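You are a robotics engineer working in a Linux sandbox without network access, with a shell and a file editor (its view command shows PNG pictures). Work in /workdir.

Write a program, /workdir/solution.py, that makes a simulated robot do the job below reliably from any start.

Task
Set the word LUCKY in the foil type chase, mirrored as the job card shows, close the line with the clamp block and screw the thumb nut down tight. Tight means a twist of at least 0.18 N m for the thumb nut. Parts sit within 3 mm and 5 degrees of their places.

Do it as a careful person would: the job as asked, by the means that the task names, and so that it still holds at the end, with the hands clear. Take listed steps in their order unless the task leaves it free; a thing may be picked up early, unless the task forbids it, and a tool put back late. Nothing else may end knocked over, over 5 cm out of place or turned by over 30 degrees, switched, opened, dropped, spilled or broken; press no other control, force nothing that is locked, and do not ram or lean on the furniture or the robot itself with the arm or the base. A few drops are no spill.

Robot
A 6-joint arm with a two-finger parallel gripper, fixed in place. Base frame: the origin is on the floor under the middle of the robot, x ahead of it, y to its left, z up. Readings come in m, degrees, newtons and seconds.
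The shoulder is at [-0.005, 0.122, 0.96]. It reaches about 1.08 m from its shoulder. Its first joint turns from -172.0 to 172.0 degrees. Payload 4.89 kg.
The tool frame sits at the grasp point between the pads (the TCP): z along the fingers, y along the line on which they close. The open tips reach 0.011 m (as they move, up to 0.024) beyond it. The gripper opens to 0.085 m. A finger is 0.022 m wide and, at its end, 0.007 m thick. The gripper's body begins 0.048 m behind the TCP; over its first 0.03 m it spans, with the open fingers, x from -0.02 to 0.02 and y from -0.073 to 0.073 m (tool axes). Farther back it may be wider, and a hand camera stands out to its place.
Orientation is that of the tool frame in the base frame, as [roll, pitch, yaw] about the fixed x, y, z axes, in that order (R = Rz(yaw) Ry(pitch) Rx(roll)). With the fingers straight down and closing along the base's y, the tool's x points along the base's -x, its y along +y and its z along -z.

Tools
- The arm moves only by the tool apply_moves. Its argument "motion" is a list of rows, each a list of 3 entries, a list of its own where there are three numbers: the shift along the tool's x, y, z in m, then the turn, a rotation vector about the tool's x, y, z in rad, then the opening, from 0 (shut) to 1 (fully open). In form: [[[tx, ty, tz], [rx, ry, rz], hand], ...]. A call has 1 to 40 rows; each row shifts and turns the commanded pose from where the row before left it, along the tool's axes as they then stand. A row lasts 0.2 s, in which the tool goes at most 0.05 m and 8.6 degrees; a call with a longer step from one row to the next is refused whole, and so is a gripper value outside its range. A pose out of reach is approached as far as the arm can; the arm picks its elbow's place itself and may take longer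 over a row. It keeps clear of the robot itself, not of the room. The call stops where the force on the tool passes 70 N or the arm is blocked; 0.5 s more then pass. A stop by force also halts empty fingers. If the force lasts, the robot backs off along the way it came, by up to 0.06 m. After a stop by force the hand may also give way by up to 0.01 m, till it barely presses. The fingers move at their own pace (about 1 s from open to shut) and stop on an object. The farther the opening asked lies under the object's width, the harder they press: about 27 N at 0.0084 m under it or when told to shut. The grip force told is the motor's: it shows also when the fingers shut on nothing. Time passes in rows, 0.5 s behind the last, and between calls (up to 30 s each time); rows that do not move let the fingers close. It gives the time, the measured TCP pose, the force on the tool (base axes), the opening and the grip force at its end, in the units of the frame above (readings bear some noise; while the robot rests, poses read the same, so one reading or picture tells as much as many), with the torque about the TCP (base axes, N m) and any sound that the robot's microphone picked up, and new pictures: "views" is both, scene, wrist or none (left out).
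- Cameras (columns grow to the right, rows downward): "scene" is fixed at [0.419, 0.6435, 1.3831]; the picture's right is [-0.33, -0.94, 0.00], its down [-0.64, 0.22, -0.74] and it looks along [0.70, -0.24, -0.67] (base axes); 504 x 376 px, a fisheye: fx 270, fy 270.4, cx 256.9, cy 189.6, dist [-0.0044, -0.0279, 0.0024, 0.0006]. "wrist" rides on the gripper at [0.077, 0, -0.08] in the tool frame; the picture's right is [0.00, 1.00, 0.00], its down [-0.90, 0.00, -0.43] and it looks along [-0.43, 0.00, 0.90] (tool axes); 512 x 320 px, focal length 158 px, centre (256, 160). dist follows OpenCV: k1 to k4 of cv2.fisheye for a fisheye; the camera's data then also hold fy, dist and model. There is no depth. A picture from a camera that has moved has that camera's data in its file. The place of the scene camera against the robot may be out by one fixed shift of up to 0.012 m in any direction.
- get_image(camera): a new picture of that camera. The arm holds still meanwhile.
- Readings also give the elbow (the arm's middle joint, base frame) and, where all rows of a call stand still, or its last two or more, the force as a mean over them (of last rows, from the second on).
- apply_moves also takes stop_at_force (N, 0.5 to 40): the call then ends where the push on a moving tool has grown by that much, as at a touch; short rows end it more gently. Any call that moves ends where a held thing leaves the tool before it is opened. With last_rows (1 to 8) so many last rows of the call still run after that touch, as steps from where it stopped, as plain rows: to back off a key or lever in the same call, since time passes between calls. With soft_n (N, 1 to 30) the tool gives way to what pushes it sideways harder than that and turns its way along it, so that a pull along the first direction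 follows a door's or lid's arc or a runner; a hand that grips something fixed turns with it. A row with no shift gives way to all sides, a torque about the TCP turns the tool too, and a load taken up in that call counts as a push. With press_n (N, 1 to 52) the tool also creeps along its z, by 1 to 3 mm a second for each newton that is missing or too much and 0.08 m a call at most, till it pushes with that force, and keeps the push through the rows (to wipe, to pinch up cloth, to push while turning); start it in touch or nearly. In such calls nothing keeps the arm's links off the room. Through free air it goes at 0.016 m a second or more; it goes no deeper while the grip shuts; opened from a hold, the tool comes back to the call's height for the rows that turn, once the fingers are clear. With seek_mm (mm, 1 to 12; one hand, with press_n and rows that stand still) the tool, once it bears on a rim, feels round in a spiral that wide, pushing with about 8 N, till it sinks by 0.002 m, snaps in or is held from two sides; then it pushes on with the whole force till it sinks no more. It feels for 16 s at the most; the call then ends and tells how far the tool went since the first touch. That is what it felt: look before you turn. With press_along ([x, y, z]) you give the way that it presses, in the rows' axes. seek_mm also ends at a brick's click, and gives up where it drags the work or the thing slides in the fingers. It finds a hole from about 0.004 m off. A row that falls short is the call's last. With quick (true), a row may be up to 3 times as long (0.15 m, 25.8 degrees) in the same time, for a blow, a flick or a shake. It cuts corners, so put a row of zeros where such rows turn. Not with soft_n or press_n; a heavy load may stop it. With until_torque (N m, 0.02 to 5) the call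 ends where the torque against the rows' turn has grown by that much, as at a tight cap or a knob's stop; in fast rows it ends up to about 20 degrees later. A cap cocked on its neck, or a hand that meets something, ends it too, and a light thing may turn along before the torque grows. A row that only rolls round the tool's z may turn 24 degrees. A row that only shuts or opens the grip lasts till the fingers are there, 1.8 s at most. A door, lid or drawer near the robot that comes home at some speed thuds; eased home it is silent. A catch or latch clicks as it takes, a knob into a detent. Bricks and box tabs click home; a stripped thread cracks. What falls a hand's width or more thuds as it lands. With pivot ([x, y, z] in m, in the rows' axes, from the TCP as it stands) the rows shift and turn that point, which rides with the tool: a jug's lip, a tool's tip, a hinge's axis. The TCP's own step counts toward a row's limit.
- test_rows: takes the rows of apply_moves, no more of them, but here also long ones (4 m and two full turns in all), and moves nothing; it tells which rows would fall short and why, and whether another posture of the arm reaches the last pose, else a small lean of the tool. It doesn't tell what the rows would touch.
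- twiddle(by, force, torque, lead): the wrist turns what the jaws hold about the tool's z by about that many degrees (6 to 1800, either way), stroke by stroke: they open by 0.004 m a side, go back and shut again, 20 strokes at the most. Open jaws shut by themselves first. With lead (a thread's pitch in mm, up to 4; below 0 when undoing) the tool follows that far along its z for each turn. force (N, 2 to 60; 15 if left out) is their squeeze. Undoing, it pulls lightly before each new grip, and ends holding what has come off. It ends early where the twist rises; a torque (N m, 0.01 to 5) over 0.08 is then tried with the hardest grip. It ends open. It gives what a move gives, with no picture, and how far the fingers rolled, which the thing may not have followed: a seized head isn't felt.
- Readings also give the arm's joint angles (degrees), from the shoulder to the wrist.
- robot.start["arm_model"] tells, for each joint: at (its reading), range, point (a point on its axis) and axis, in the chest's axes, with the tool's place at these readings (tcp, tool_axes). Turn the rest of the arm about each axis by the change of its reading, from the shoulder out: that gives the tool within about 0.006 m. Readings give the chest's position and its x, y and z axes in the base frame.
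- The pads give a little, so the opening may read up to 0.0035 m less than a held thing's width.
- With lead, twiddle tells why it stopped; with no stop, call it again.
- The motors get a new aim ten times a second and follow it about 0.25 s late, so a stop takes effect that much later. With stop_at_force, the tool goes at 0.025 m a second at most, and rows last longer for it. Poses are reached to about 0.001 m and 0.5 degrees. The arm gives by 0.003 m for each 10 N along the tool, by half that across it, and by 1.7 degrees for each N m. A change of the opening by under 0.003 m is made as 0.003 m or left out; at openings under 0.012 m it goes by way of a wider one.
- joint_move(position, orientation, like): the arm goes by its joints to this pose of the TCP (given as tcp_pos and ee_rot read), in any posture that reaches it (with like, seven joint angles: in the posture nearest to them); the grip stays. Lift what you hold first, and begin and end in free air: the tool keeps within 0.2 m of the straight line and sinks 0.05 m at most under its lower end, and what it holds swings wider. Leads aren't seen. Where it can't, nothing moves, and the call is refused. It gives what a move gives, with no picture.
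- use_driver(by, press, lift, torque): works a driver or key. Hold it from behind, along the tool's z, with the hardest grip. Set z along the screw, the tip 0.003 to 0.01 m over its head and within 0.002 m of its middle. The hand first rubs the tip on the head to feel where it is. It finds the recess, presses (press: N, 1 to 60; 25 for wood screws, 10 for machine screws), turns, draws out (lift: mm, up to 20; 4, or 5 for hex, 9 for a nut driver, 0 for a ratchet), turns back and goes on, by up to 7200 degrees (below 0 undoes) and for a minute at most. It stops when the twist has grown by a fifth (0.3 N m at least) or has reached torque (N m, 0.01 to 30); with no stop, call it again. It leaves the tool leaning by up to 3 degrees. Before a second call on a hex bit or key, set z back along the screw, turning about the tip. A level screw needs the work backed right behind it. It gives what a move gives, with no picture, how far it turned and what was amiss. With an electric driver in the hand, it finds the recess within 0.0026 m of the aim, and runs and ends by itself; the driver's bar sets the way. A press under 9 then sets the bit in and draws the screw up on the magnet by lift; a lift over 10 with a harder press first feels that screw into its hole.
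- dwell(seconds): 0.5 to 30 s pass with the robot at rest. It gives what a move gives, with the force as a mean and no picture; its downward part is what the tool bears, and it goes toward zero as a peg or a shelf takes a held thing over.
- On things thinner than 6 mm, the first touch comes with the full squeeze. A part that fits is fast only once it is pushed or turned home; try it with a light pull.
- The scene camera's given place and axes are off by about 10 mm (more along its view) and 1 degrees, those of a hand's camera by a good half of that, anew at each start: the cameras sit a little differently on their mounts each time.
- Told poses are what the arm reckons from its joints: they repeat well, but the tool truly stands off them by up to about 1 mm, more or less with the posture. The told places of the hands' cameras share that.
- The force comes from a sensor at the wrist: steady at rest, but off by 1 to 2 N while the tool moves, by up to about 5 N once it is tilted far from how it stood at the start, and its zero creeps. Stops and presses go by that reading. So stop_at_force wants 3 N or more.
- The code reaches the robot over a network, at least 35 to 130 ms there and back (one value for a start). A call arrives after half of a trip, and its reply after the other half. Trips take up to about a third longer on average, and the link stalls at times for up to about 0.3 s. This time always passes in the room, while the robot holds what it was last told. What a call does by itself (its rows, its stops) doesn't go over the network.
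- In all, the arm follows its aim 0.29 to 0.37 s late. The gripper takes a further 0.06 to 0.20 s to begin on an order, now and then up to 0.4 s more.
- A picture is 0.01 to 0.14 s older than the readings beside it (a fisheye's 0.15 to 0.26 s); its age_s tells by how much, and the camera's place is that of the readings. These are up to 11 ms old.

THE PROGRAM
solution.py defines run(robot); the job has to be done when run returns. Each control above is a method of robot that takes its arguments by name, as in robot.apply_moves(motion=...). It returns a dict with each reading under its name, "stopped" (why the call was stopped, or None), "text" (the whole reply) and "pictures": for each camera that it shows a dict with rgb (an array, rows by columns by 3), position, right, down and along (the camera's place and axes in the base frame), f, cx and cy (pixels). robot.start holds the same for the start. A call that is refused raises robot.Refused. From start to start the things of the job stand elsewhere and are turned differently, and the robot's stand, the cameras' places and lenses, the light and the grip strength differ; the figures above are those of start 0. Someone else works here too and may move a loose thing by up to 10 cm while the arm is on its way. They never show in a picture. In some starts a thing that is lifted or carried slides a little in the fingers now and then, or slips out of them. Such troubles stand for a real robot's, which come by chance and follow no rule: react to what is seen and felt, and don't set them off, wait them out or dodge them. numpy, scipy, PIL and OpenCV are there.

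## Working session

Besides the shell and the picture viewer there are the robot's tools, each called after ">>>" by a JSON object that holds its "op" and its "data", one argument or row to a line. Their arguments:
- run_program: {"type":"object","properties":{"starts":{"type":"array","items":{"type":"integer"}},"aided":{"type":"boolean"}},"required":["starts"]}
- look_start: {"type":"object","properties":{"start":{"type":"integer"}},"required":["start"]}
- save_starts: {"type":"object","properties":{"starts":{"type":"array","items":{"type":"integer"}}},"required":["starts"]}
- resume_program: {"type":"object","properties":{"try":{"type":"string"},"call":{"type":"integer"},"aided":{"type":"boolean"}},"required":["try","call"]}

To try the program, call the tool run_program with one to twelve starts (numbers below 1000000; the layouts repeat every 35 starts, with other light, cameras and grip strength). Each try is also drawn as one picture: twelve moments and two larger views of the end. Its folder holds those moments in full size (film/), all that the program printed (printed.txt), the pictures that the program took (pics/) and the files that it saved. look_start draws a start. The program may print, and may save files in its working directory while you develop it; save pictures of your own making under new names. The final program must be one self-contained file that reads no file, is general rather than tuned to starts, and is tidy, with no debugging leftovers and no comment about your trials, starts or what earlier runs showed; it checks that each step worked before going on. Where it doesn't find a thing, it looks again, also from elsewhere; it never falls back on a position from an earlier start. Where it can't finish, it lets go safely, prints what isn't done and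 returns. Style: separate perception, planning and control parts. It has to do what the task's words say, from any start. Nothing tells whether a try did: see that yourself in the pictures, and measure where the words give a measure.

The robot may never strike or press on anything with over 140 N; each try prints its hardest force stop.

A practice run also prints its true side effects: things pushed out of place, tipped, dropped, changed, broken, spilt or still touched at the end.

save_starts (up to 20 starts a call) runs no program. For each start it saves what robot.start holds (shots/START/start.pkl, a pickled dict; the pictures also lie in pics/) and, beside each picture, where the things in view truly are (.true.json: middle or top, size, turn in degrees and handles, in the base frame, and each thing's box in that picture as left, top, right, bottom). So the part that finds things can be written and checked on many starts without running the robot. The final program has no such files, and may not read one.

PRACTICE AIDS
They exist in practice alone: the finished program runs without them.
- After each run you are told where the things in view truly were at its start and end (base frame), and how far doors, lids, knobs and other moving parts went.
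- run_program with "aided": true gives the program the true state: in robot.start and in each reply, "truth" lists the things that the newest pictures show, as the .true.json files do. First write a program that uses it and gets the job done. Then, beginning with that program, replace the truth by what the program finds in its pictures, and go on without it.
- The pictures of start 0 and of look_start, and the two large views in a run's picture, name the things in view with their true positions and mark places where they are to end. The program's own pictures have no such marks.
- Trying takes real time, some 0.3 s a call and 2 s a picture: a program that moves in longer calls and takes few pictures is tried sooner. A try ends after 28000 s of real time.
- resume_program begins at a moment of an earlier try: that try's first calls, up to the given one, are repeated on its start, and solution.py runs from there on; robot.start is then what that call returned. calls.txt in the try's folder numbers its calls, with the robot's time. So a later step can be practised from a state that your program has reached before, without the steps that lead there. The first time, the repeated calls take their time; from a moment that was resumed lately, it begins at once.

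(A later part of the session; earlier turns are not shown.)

View /workdir/tmp/sheet0.png

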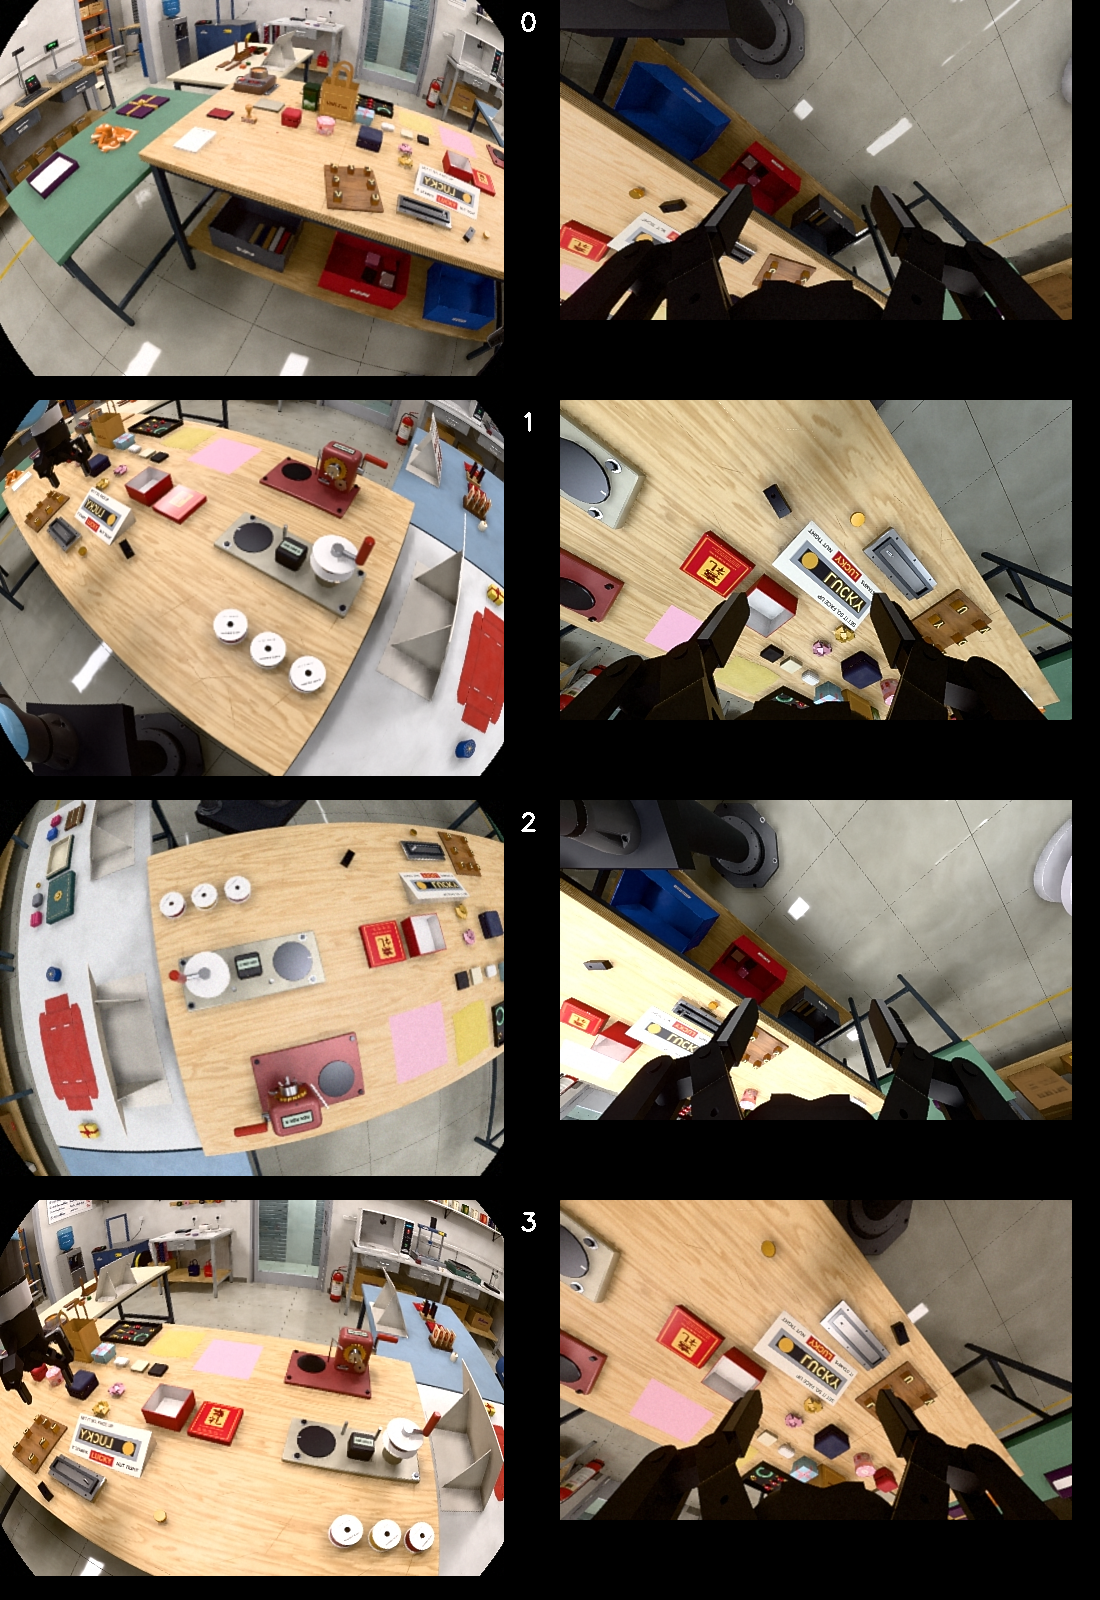

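View /workdir/tmp/sheet4.png

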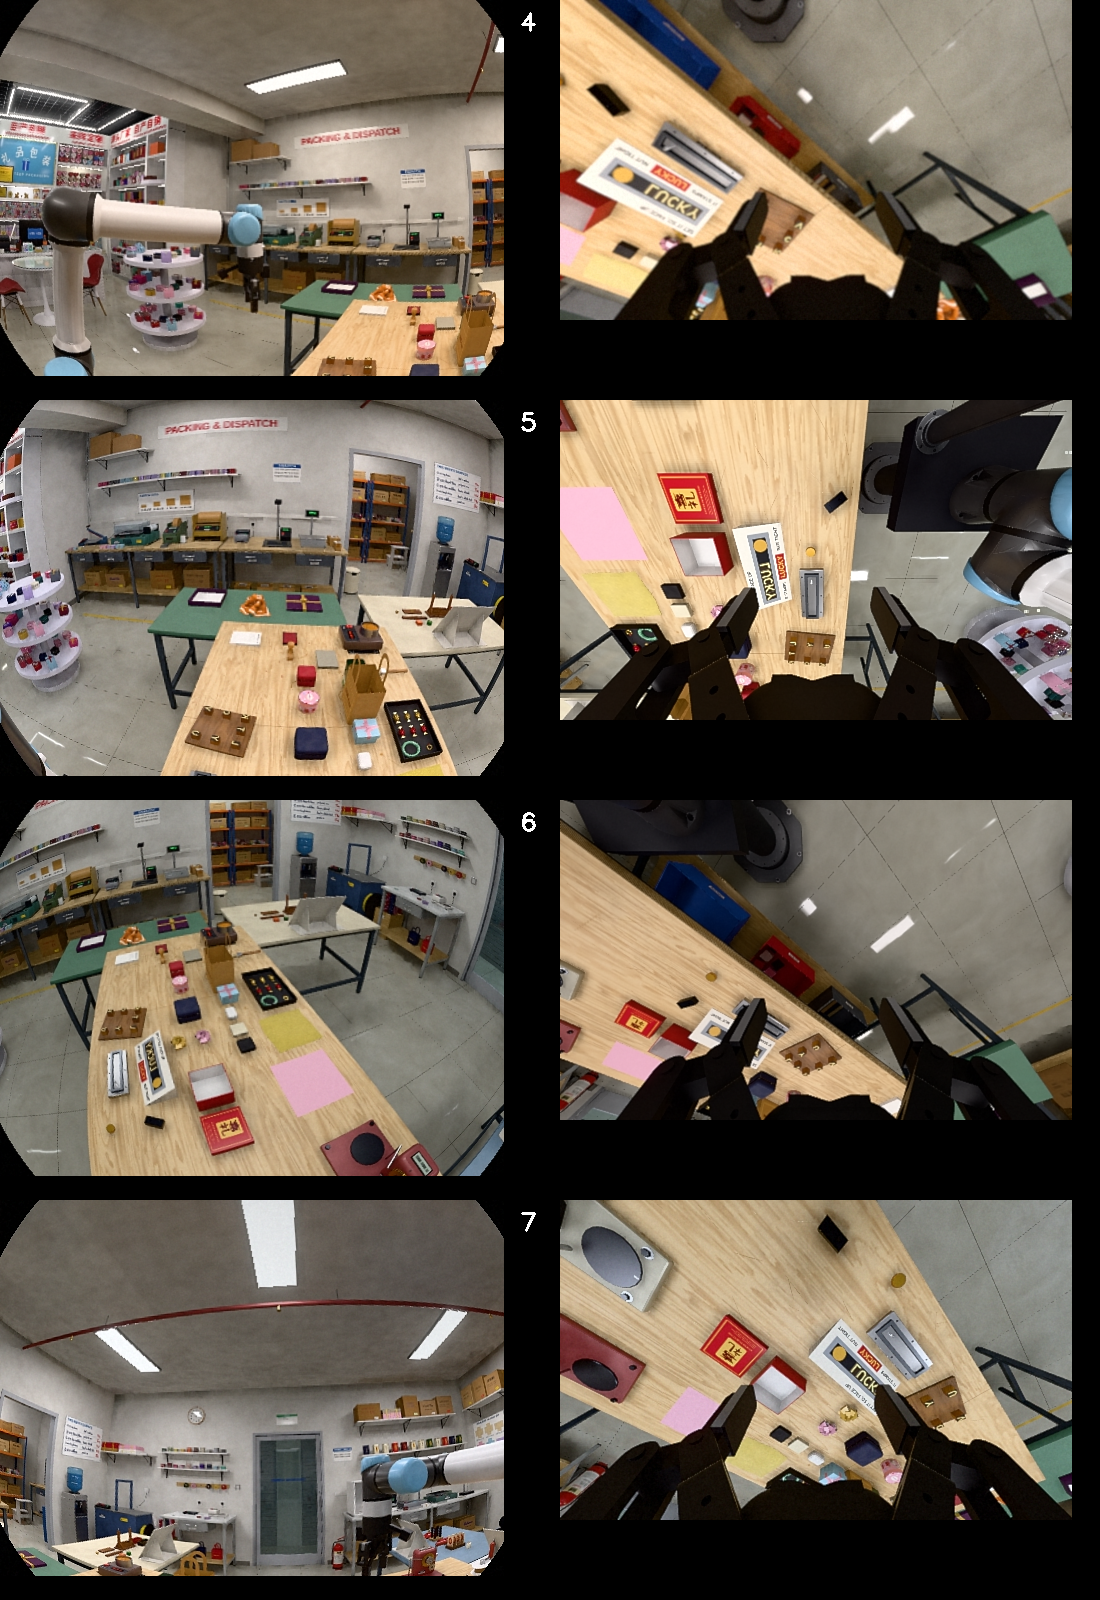

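View /workdir/tmp/sheet8.png

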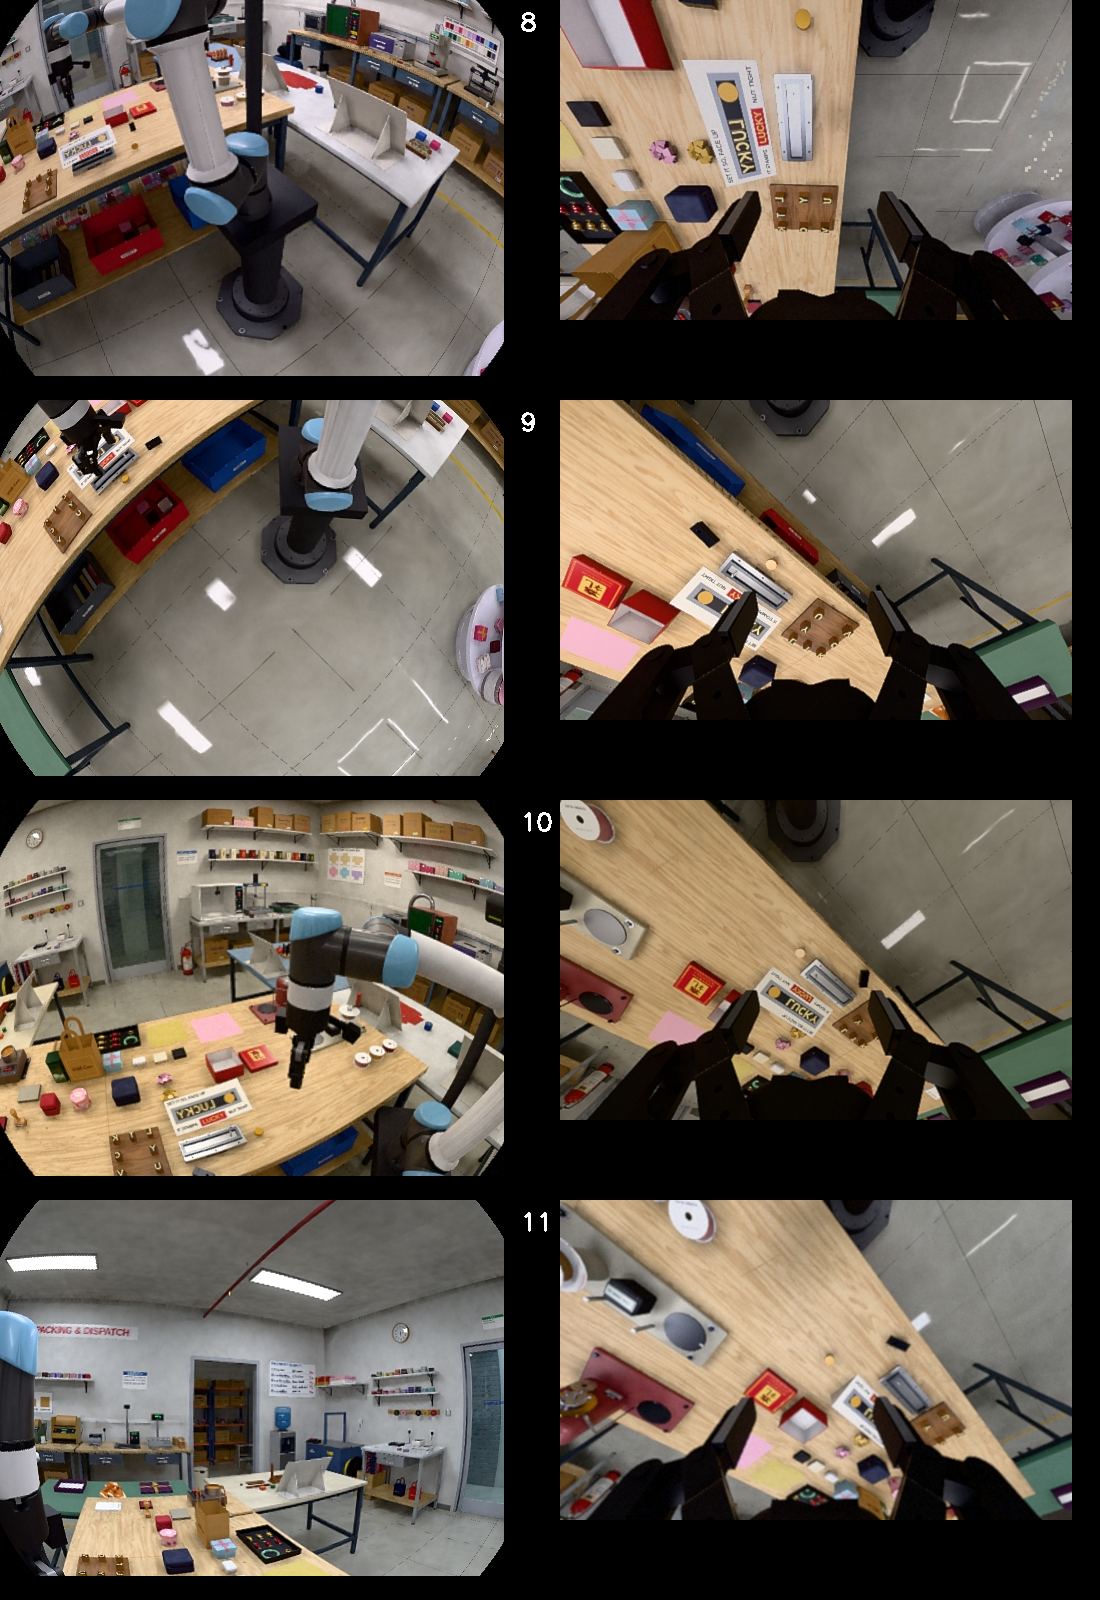

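>>> {"op": "save_starts", "data": {
  "starts": [20,21,22,23,24,25,26,27,28,29,30,31,32,33,34]
}}

```text
shots/20: start.pkl, pics/000_scene.true.json, pics/000_wrist.true.json
shots/21: start.pkl, pics/000_scene.true.json, pics/000_wrist.true.json
shots/22: start.pkl, pics/000_scene.true.json, pics/000_wrist.true.json
shots/23: start.pkl, pics/000_scene.true.json, pics/000_wrist.true.json
shots/24: start.pkl, pics/000_scene.true.json, pics/000_wrist.true.json
shots/25: start.pkl, pics/000_scene.true.json, pics/000_wrist.true.json
shots/26: start.pkl, pics/000_scene.true.json, pics/000_wrist.true.json
shots/27: start.pkl, pics/000_scene.true.json, pics/000_wrist.true.json
shots/28: start.pkl, pics/000_scene.true.json, pics/000_wrist.true.json
shots/29: start.pkl, pics/000_scene.true.json, pics/000_wrist.true.json
shots/30: start.pkl, pics/000_scene.true.json, pics/000_wrist.true.json
shots/31: start.pkl, pics/000_scene.true.json, pics/000_wrist.true.json
shots/32: start.pkl, pics/000_scene.true.json, pics/000_wrist.true.json
shots/33: start.pkl, pics/000_scene.true.json, pics/000_wrist.true.json
shots/34: start.pkl, pics/000_scene.true.json, pics/000_wrist.true.json
```

```bash
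cd /workdir; cat > explore1.py <<'EOF'
import numpy as np, pickle
from scipy.spatial.transform import Rotation as Rot

def down(yaw_deg, pitch=0.0):
    # tool x horizontal along yaw, z down; pitch about tool y
    a=np.radians(yaw_deg); x=np.array([np.cos(a),np.sin(a),0]); z=np.array([0,0,-1.]); y=np.cross(z,x)
    return np.column_stack([x,y,z])@Rot.from_euler('y',pitch,degrees=True).as_matrix()

class Arm:
    def __init__(s,robot):
        s.r=robot; s.last=robot.start; s.p=np.array(s.last['tcp_pos']); s.R=Rot.from_euler('xyz',s.last['ee_rot'],degrees=True).as_matrix(); s.g=1.0
    def move(s,p,R,g=None,views='none',step=0.04,**kw):
        p=np.array(p,float)
        if g is not None: s.g=g
        rv=Rot.from_matrix(s.R.T@R).as_rotvec()
        n=int(max(1,np.ceil(np.linalg.norm(p-s.p)/step),np.ceil(np.degrees(np.linalg.norm(rv))/7.5)))
        rows=[];Rc=s.R.copy()
        for i in range(n):
            rows.append([list(Rc.T@((p-s.p)/n)),list(rv/n),s.g]); Rc=Rc@Rot.from_rotvec(rv/n).as_matrix()
        rows.append([[0,0,0],[0,0,0],s.g])
        s.last=s.r.apply_moves(motion=rows,views=views,**kw)
        s.p=p;s.R=R
        print('target',p.round(4),'got',s.last['tcp_pos'],s.last['ee_rot'],s.last['stopped'],s.last['joint angles'],s.last['time'])
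        return s.last

def run(robot):
    print(robot.start.keys()); print(robot.start.get('truth'))
    a=Arm(robot); shots=[]
    def look(target,yaw,dist,pitch):
        R=down(yaw,pitch)
        # aim a point in the upper middle of the picture at the target
        ax=R@np.array([-0.43,0,0.90]); dn=R@np.array([-0.9,0,-0.43]); d=ax-0.25*dn; d/=np.linalg.norm(d)
        cam=np.array(target)-d*dist; p=cam-R@np.array([0.077,0,-0.08])
        if p[2]<0.92: p=p-d*(0.92-p[2])/(-d[2])
        r=a.move(p,R,views='wrist'); shots.append({k:v for k,v in r.items()})
    chase=[0.693,0.021,0.86]
    look(chase,135,0.3,0)
    look(chase,135,0.12,0)
    look(chase,135,0.12,-20)
    look(chase,225,0.12,0)
    look([0.693-0.035,0.021-0.035,0.86],225,0.1,0)
    look([0.719,-0.13,0.875],135,0.17,0)
    look([0.585,-0.092,0.858],135,0.1,0)
    look([0.552,-0.245,0.858],135,0.1,0)
    look([0.552,-0.245,0.858],135,0.25,0)
    look([0.88,0.188,0.87],141,0.25,0)
    look([0.88,0.188,0.87],141,0.13,0)
    look([0.847,0.144,0.87],141,0.1,0)
    pickle.dump(shots,open('shots.pkl','wb'))
    print(a.last['text']); print(a.last['truth'])
EOF
cp explore1.py solution.py
```

```text
(no output)
```

>>> {"op": "run_program", "data": {
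  "starts": [1],
  "aided": true
}}

```text
start 1: the program ran to its end; ended at 26 s after 12 calls; force stops 0; side effects: none; picture: runs/004_start1/film.png
truly, at the start (base frame, m): letter y type middle [0.847, 0.144, 0.872], turned -129.0 degrees; letter k type middle [0.967, 0.192, 0.872], turned -129.0 degrees; letter c type middle [0.917, 0.232, 0.872], turned -129.0 degrees; letter u type middle [0.797, 0.184, 0.872], turned -129.0 degrees; letter l type middle [0.897, 0.104, 0.872], turned -129.0 degrees; clamp block middle [0.552, -0.245, 0.859], turned -152.0 degrees; thumb nut middle [0.585, -0.092, 0.858], turned -138.0 degrees; job card middle [0.719, -0.13, 0.875], turned -136.0 degrees; gift box middle [0.792, -0.297, 0.878], turned -135.0 degrees; type chase middle [0.693, 0.021, 0.87], turned -135.0 degrees; gift box lid middle [0.693, -0.396, 0.86], turned -135.0 degrees; star bow middle [0.912, -0.092, 0.862], turned 45.0 degrees
truly, at the end (base frame, m): letter y type middle [0.847, 0.144, 0.872], turned -129.0 degrees; letter k type middle [0.967, 0.192, 0.872], turned -129.0 degrees; letter c type middle [0.917, 0.232, 0.872], turned -129.0 degrees; letter u type middle [0.797, 0.184, 0.872], turned -129.0 degrees; letter l type middle [0.897, 0.104, 0.872], turned -129.0 degrees; clamp block middle [0.552, -0.245, 0.859], turned -152.0 degrees; thumb nut middle [0.585, -0.092, 0.858], turned -138.0 degrees; letter t type middle [0.932, 0.148, 0.872], turned -129.0 degrees; type board middle [0.882, 0.188, 0.855], turned -129.0 degrees; letter v type middle [0.867, 0.272, 0.872], turned -129.0 degrees; star bow middle [0.912, -0.092, 0.862], turned 45.0 degrees; type chase middle [0.693, 0.021, 0.87], turned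 -135.0 degrees; jewel case lid middle [1.061, -0.029, 0.889], turned to -0.0 degrees (shut 0.0, open 98.0); jewel case middle [1.061, -0.029, 0.864], turned -135.0 degrees; star bow middle [0.976, -0.156, 0.862], turned 45.0 degrees; job card middle [0.719, -0.13, 0.875], turned -136.0 degrees
truly, parts that move: jewel case lid turns from 0 (shut) to 98 (open) degrees: -0 at the start, -0 to -0 on the way, -0 at the end; ribbon winder reel table turns from 0 (shut) to 360 (open) degrees: 0 at the start, 0 to 0 on the way, 0 at the end
z of: [130.0, -210.0]
chest position: [0.0, -0.0001, 0.9601]
chest axes: [[1.0, -0.0001, 0.0], [0.0001, 1.0, 0.0], [0.0, 0.0, 1.0]]
[{'name': 'letter y type', 'centre': [0.847, 0.144, 0.872], 'size': [0.022, 0.025, 0.023], 'yaw': -129.0, 'tilt': 0, 'foot_top_z': [0.86, 0.883]}, {'name': 'letter k type', 'centre': [0.967, 0.192, 0.872], 'size': [0.021, 0.025, 0.023], 'yaw': -129.0, 'tilt': 0, 'foot_top_z': [0.86, 0.883]}, {'name': 'letter c type', 'centre': [0.917, 0.232, 0.872], 'size': [0.019, 0.025, 0.023], 'yaw': -129.0, 'tilt': 0, 'foot_top_z': [0.86, 0.883]}, {'name': 'letter u type', 'centre': [0.797, 0.184, 0.872], 'size': [0.02, 0.025, 0.023], 'yaw': -129.0, 'tilt': 0, 'foot_top_z': [0.86, 0.883]}, {'name': 'letter l type', 'centre': [0.897, 0.104, 0.872], 'size': [0.017, 0.025, 0.023], 'yaw': -129.0, 'tilt': 0, 'foot_top_z': [0.86, 0.883]}, {'name': 'clamp block', 'centre': [0.552, -0.245, 0.859], 'size': [0.056, 0.025, 0.019], 'yaw': -152.0, 'tilt': 0, 'foot_top_z': [0.85, 0.869]}, {'name': 'thumb nut', 'centre': [0.585, -0.092, 0.858], 'size': [0.028, 0.028, 0.016], 'yaw': -138.0, 'tilt': 0, 'foot_top_z': [0.85, 0.866]}, {'name': 'letter t type', 'centre': [0.932, 0.148, 0.872], 'size': [0.018, 0.025, 0.023], 'yaw': -129.0,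 'tilt': 0, 'foot_top_z': [0.86, 0.883]}, {'name': 'type board', 'centre': [0.882, 0.188, 0.855], 'size': [0.17, 0.19, 0.01], 'yaw': -129.0, 'tilt': 0, 'foot_top_z': [0.85, 0.86]}, {'name': 'letter v type', 'centre': [0.867, 0.272, 0.872], 'size': [0.023, 0.025, 0.023], 'yaw': -129.0, 'tilt': 0, 'foot_top_z': [0.86, 0.883]}, {'name': 'star bow', 'centre': [0.912, -0.092, 0.862], 'size': [0.052, 0.052, 0.024], 'yaw': 45.0, 'tilt': 0, 'foot_top_z': [0.85, 0.874]}, {'name': 'type chase', 'centre': [0.693, 0.021, 0.87], 'size': [0.19, 0.075, 0.041], 'yaw': -135.0, 'tilt': 0, 'foot_top_z': [0.85, 0.891]}, {'name': 'jewel case lid', 'centre': [1.061, -0.029, 0.889], 'handles': [[1.027, 0.005, 0.889]], 'moves': 'turns', 'axis': [0.71, 0.71, 0.0], 'pivot': [1.094, -0.062, 0.878], 'now': -0.0, 'shut_open': [0.0, 98.0]}, {'name': 'jewel case', 'centre': [1.061, -0.029, 0.864], 'size': [0.095, 0.095, 0.028], 'yaw': -135.0, 'tilt': 0, 'foot_top_z': [0.85, 0.878]}, {'name': 'star bow', 'centre': [0.976, -0.156, 0.862], 'size': [0.052, 0.052, 0.024], 'yaw': 45.0, 'tilt': 0, 'foot_top_z': [0.85, 0.874]}, {'name': 'job card', 'centre': [0.719, -0.13, 0.875], 'size': [0.26, 0.11, 0.051], 'yaw': -136.0, 'tilt': 0, 'foot_top_z': [0.85, 0.901]}]
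```

```bash
cd /workdir; ls runs/004_start1 runs/004_start1/pics; cut -c1-300 runs/004_start1/printed.txt | head -40; cat runs/004_start1/calls.txt | cut -c1-200; python3 -c "
import cv2,glob,numpy as np
fs=sorted(glob.glob('runs/004_start1/pics/*wrist.png'))
print(fs)
ims=[cv2.resize(cv2.imread(f),None,fx=2,fy=2,interpolation=cv2.INTER_CUBIC) for f in fs[-12:]]
for k in range(3):
    cv2.imwrite(f'tmp/e{k}.png',np.vstack([np.hstack(ims[4*k:4*k+2]),np.hstack(ims[4*k+2:4*k+4])]))
"
```

```text
runs/004_start1:
calls.txt
film
film.png
pics
printed.txt
shots.pkl
solution.py

runs/004_start1/pics:
000_scene.json
000_scene.png
000_wrist.json
000_wrist.png
001_wrist.json
001_wrist.png
002_wrist.json
002_wrist.png
003_wrist.json
003_wrist.png
005_wrist.json
005_wrist.png
006_wrist.json
006_wrist.png
007_wrist.json
007_wrist.png
009_wrist.json
009_wrist.png
010_wrist.json
010_wrist.png
011_wrist.json
011_wrist.png
013_wrist.json
013_wrist.png
014_wrist.json
014_wrist.png
016_wrist.json
016_wrist.png
dict_keys(['stopped', 'text', 'time', 'tcp_pos', 'ee_rot', 'force', 'wrist_torque', 'opening', 'grasp_force', 'joint angles', 'elbow', 'chest position', 'chest axes', 'truth', 'pictures', 'arm_model'])
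[{'name': 'letter y type', 'centre': [0.847, 0.144, 0.872], 'size': [0.022, 0.025, 0.023], 'yaw': -129.0, 'tilt': 0, 'foot_top_z': [0.86, 0.883]}, {'name': 'letter k type', 'centre': [0.967, 0.192, 0.872], 'size': [0.021, 0.025, 0.023], 'yaw': -129.0, 'tilt': 0, 'foot_top_z': [0.86, 0.883]}, {'name'
target [0.7052 0.0088 1.074 ] got [0.7049, 0.0099, 1.0742] [-179.7, 0.0, 135.0] None [-11.0, 19.5, 0.0, 76.9, 96.3, 90.3, 34.0] 2.3
target [ 0.7273 -0.0133  0.92  ] got [0.7268, -0.0128, 0.9199] [-179.7, 0.0, 135.0] None [-12.6, 28.3, 0.0, 87.7, 115.9, 90.2, 32.4] 4.1
target [ 0.7163 -0.0023  0.92  ] got [0.7162, -0.0019, 0.9203] [-180.0, 20.0, 135.0] None [-7.5, 23.7, 0.0, 102.0, 141.8, 102.0, 35.8] 5.6
target [0.7273 0.0553 0.92  ] got [0.7267, 0.0559, 0.9199] [180.0, -0.1, -134.8] None [-6.7, 28.6, 0.0, 87.3, 115.9, 90.1, -51.9] 9.2
target [0.6923 0.0203 0.92  ] got [0.692, 0.0207, 0.92] [-179.9, 0.0, -134.9] None [-10.3, 24.0, 0.0, 94.4, 118.4, 90.0, -55.5] 10.5
target [ 0.7495 -0.1605  0.9616] got [0.7498, -0.1605, 0.9616] [179.9, -0.2, 135.2] None [-24.0, 31.5, 0.0, 76.0, 107.4, 89.9, 20.7] 13.9
target [ 0.619 -0.126  0.92 ] got [0.6193, -0.1254, 0.9204] [179.9, -0.1, 135.3] None [-26.2, 16.8, 0.0, 104.6, 121.3, 89.9, 18.5] 15.6
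target [ 0.586 -0.279  0.92 ] got [0.5858, -0.2788, 0.9203] [179.9, -0.2, 135.3] None [-41.0, 19.5, 0.0, 100.8, 120.1, 89.9, 3.7] 17.4
target [ 0.5712 -0.2642  1.023 ] got [0.5713, -0.2637, 1.023] [-180.0, -0.2, 135.3] None [-40.8, 11.4, 0.0, 95.1, 106.3, 89.9, 3.9] 18.9
target [0.9011 0.1709 1.035 ] got [0.9004, 0.1719, 1.0354] [-179.9, 0.0, 141.2] None [2.6, 61.0, 0.0, 12.4, 73.4, 90.0, 41.4] 22.8
target [0.9193 0.1562 0.92  ] got [0.9181, 0.1572, 0.9208] [-180.0, 0.0, 141.2] None [1.6, 60.6, 0.0, 30.2, 90.8, 90.0, 40.4] 24.3
target [0.8863 0.1122 0.92  ] got [0.8854, 0.1129, 0.9212] [-180.0, 0.0, 141.2] None [-1.5, 51.9, 0.0, 46.7, 98.6, 90.0, 37.4] 25.7
time: 25.7
tcp_pos: [0.8854, 0.1129, 0.9212]
ee_rot: [-180.0, 0.0, 141.2]
force: [0.0, 0.3, 0.2]
wrist_torque: [-0.03, -0.01, 0.01]
opening: 0.0853
grasp_force: 0.1
joint angles: [-1.5, 51.9, 0.0, 46.7, 98.6, 90.0, 37.4]
elbow: [0.3949, -0.0018, 1.2219]
joints allow a turn about the tool's z of: [130.0, -210.0]
chest position: [0.0, -0.0001, 0.9601]
chest axes: [[1.0, -0.0001, 0.0], [0.0001, 1.0, 0.0], [0.0, 0.0, 1.0]]
[{'name': 'letter y type', 'centre': [0.847, 0.144, 0.872], 'size': [0.022, 0.025, 0.023], 'yaw': -129.0, 'tilt': 0, 'foot_top_z': [0.86, 0.883]}, {'name': 'letter k type', 'centre': [0.967, 0.192, 0.872], 'size': [0.021, 0.025, 0.023], 'yaw': -129.0, 'tilt': 0, 'foot_top_z': [0.86, 0.883]}, {'name'
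1 2.3 s apply_moves
2 4.1 s apply_moves
3 5.6 s apply_moves
4 9.2 s apply_moves
5 10.5 s apply_moves
6 13.9 s apply_moves
7 15.6 s apply_moves
8 17.4 s apply_moves
9 18.9 s apply_moves
10 22.8 s apply_moves
11 24.3 s apply_moves
12 25.7 s apply_moves
['runs/004_start1/pics/000_wrist.png', 'runs/004_start1/pics/001_wrist.png', 'runs/004_start1/pics/002_wrist.png', 'runs/004_start1/pics/003_wrist.png', 'runs/004_start1/pics/005_wrist.png', 'runs/004_start1/pics/006_wrist.png', 'runs/004_start1/pics/007_wrist.png', 'runs/004_start1/pics/009_wrist.png', 'runs/004_start1/pics/010_wrist.png', 'runs/004_start1/pics/011_wrist.png', 'runs/004_start1/pics/013_wrist.png', 'runs/004_start1/pics/014_wrist.png', 'runs/004_start1/pics/016_wrist.png']
```

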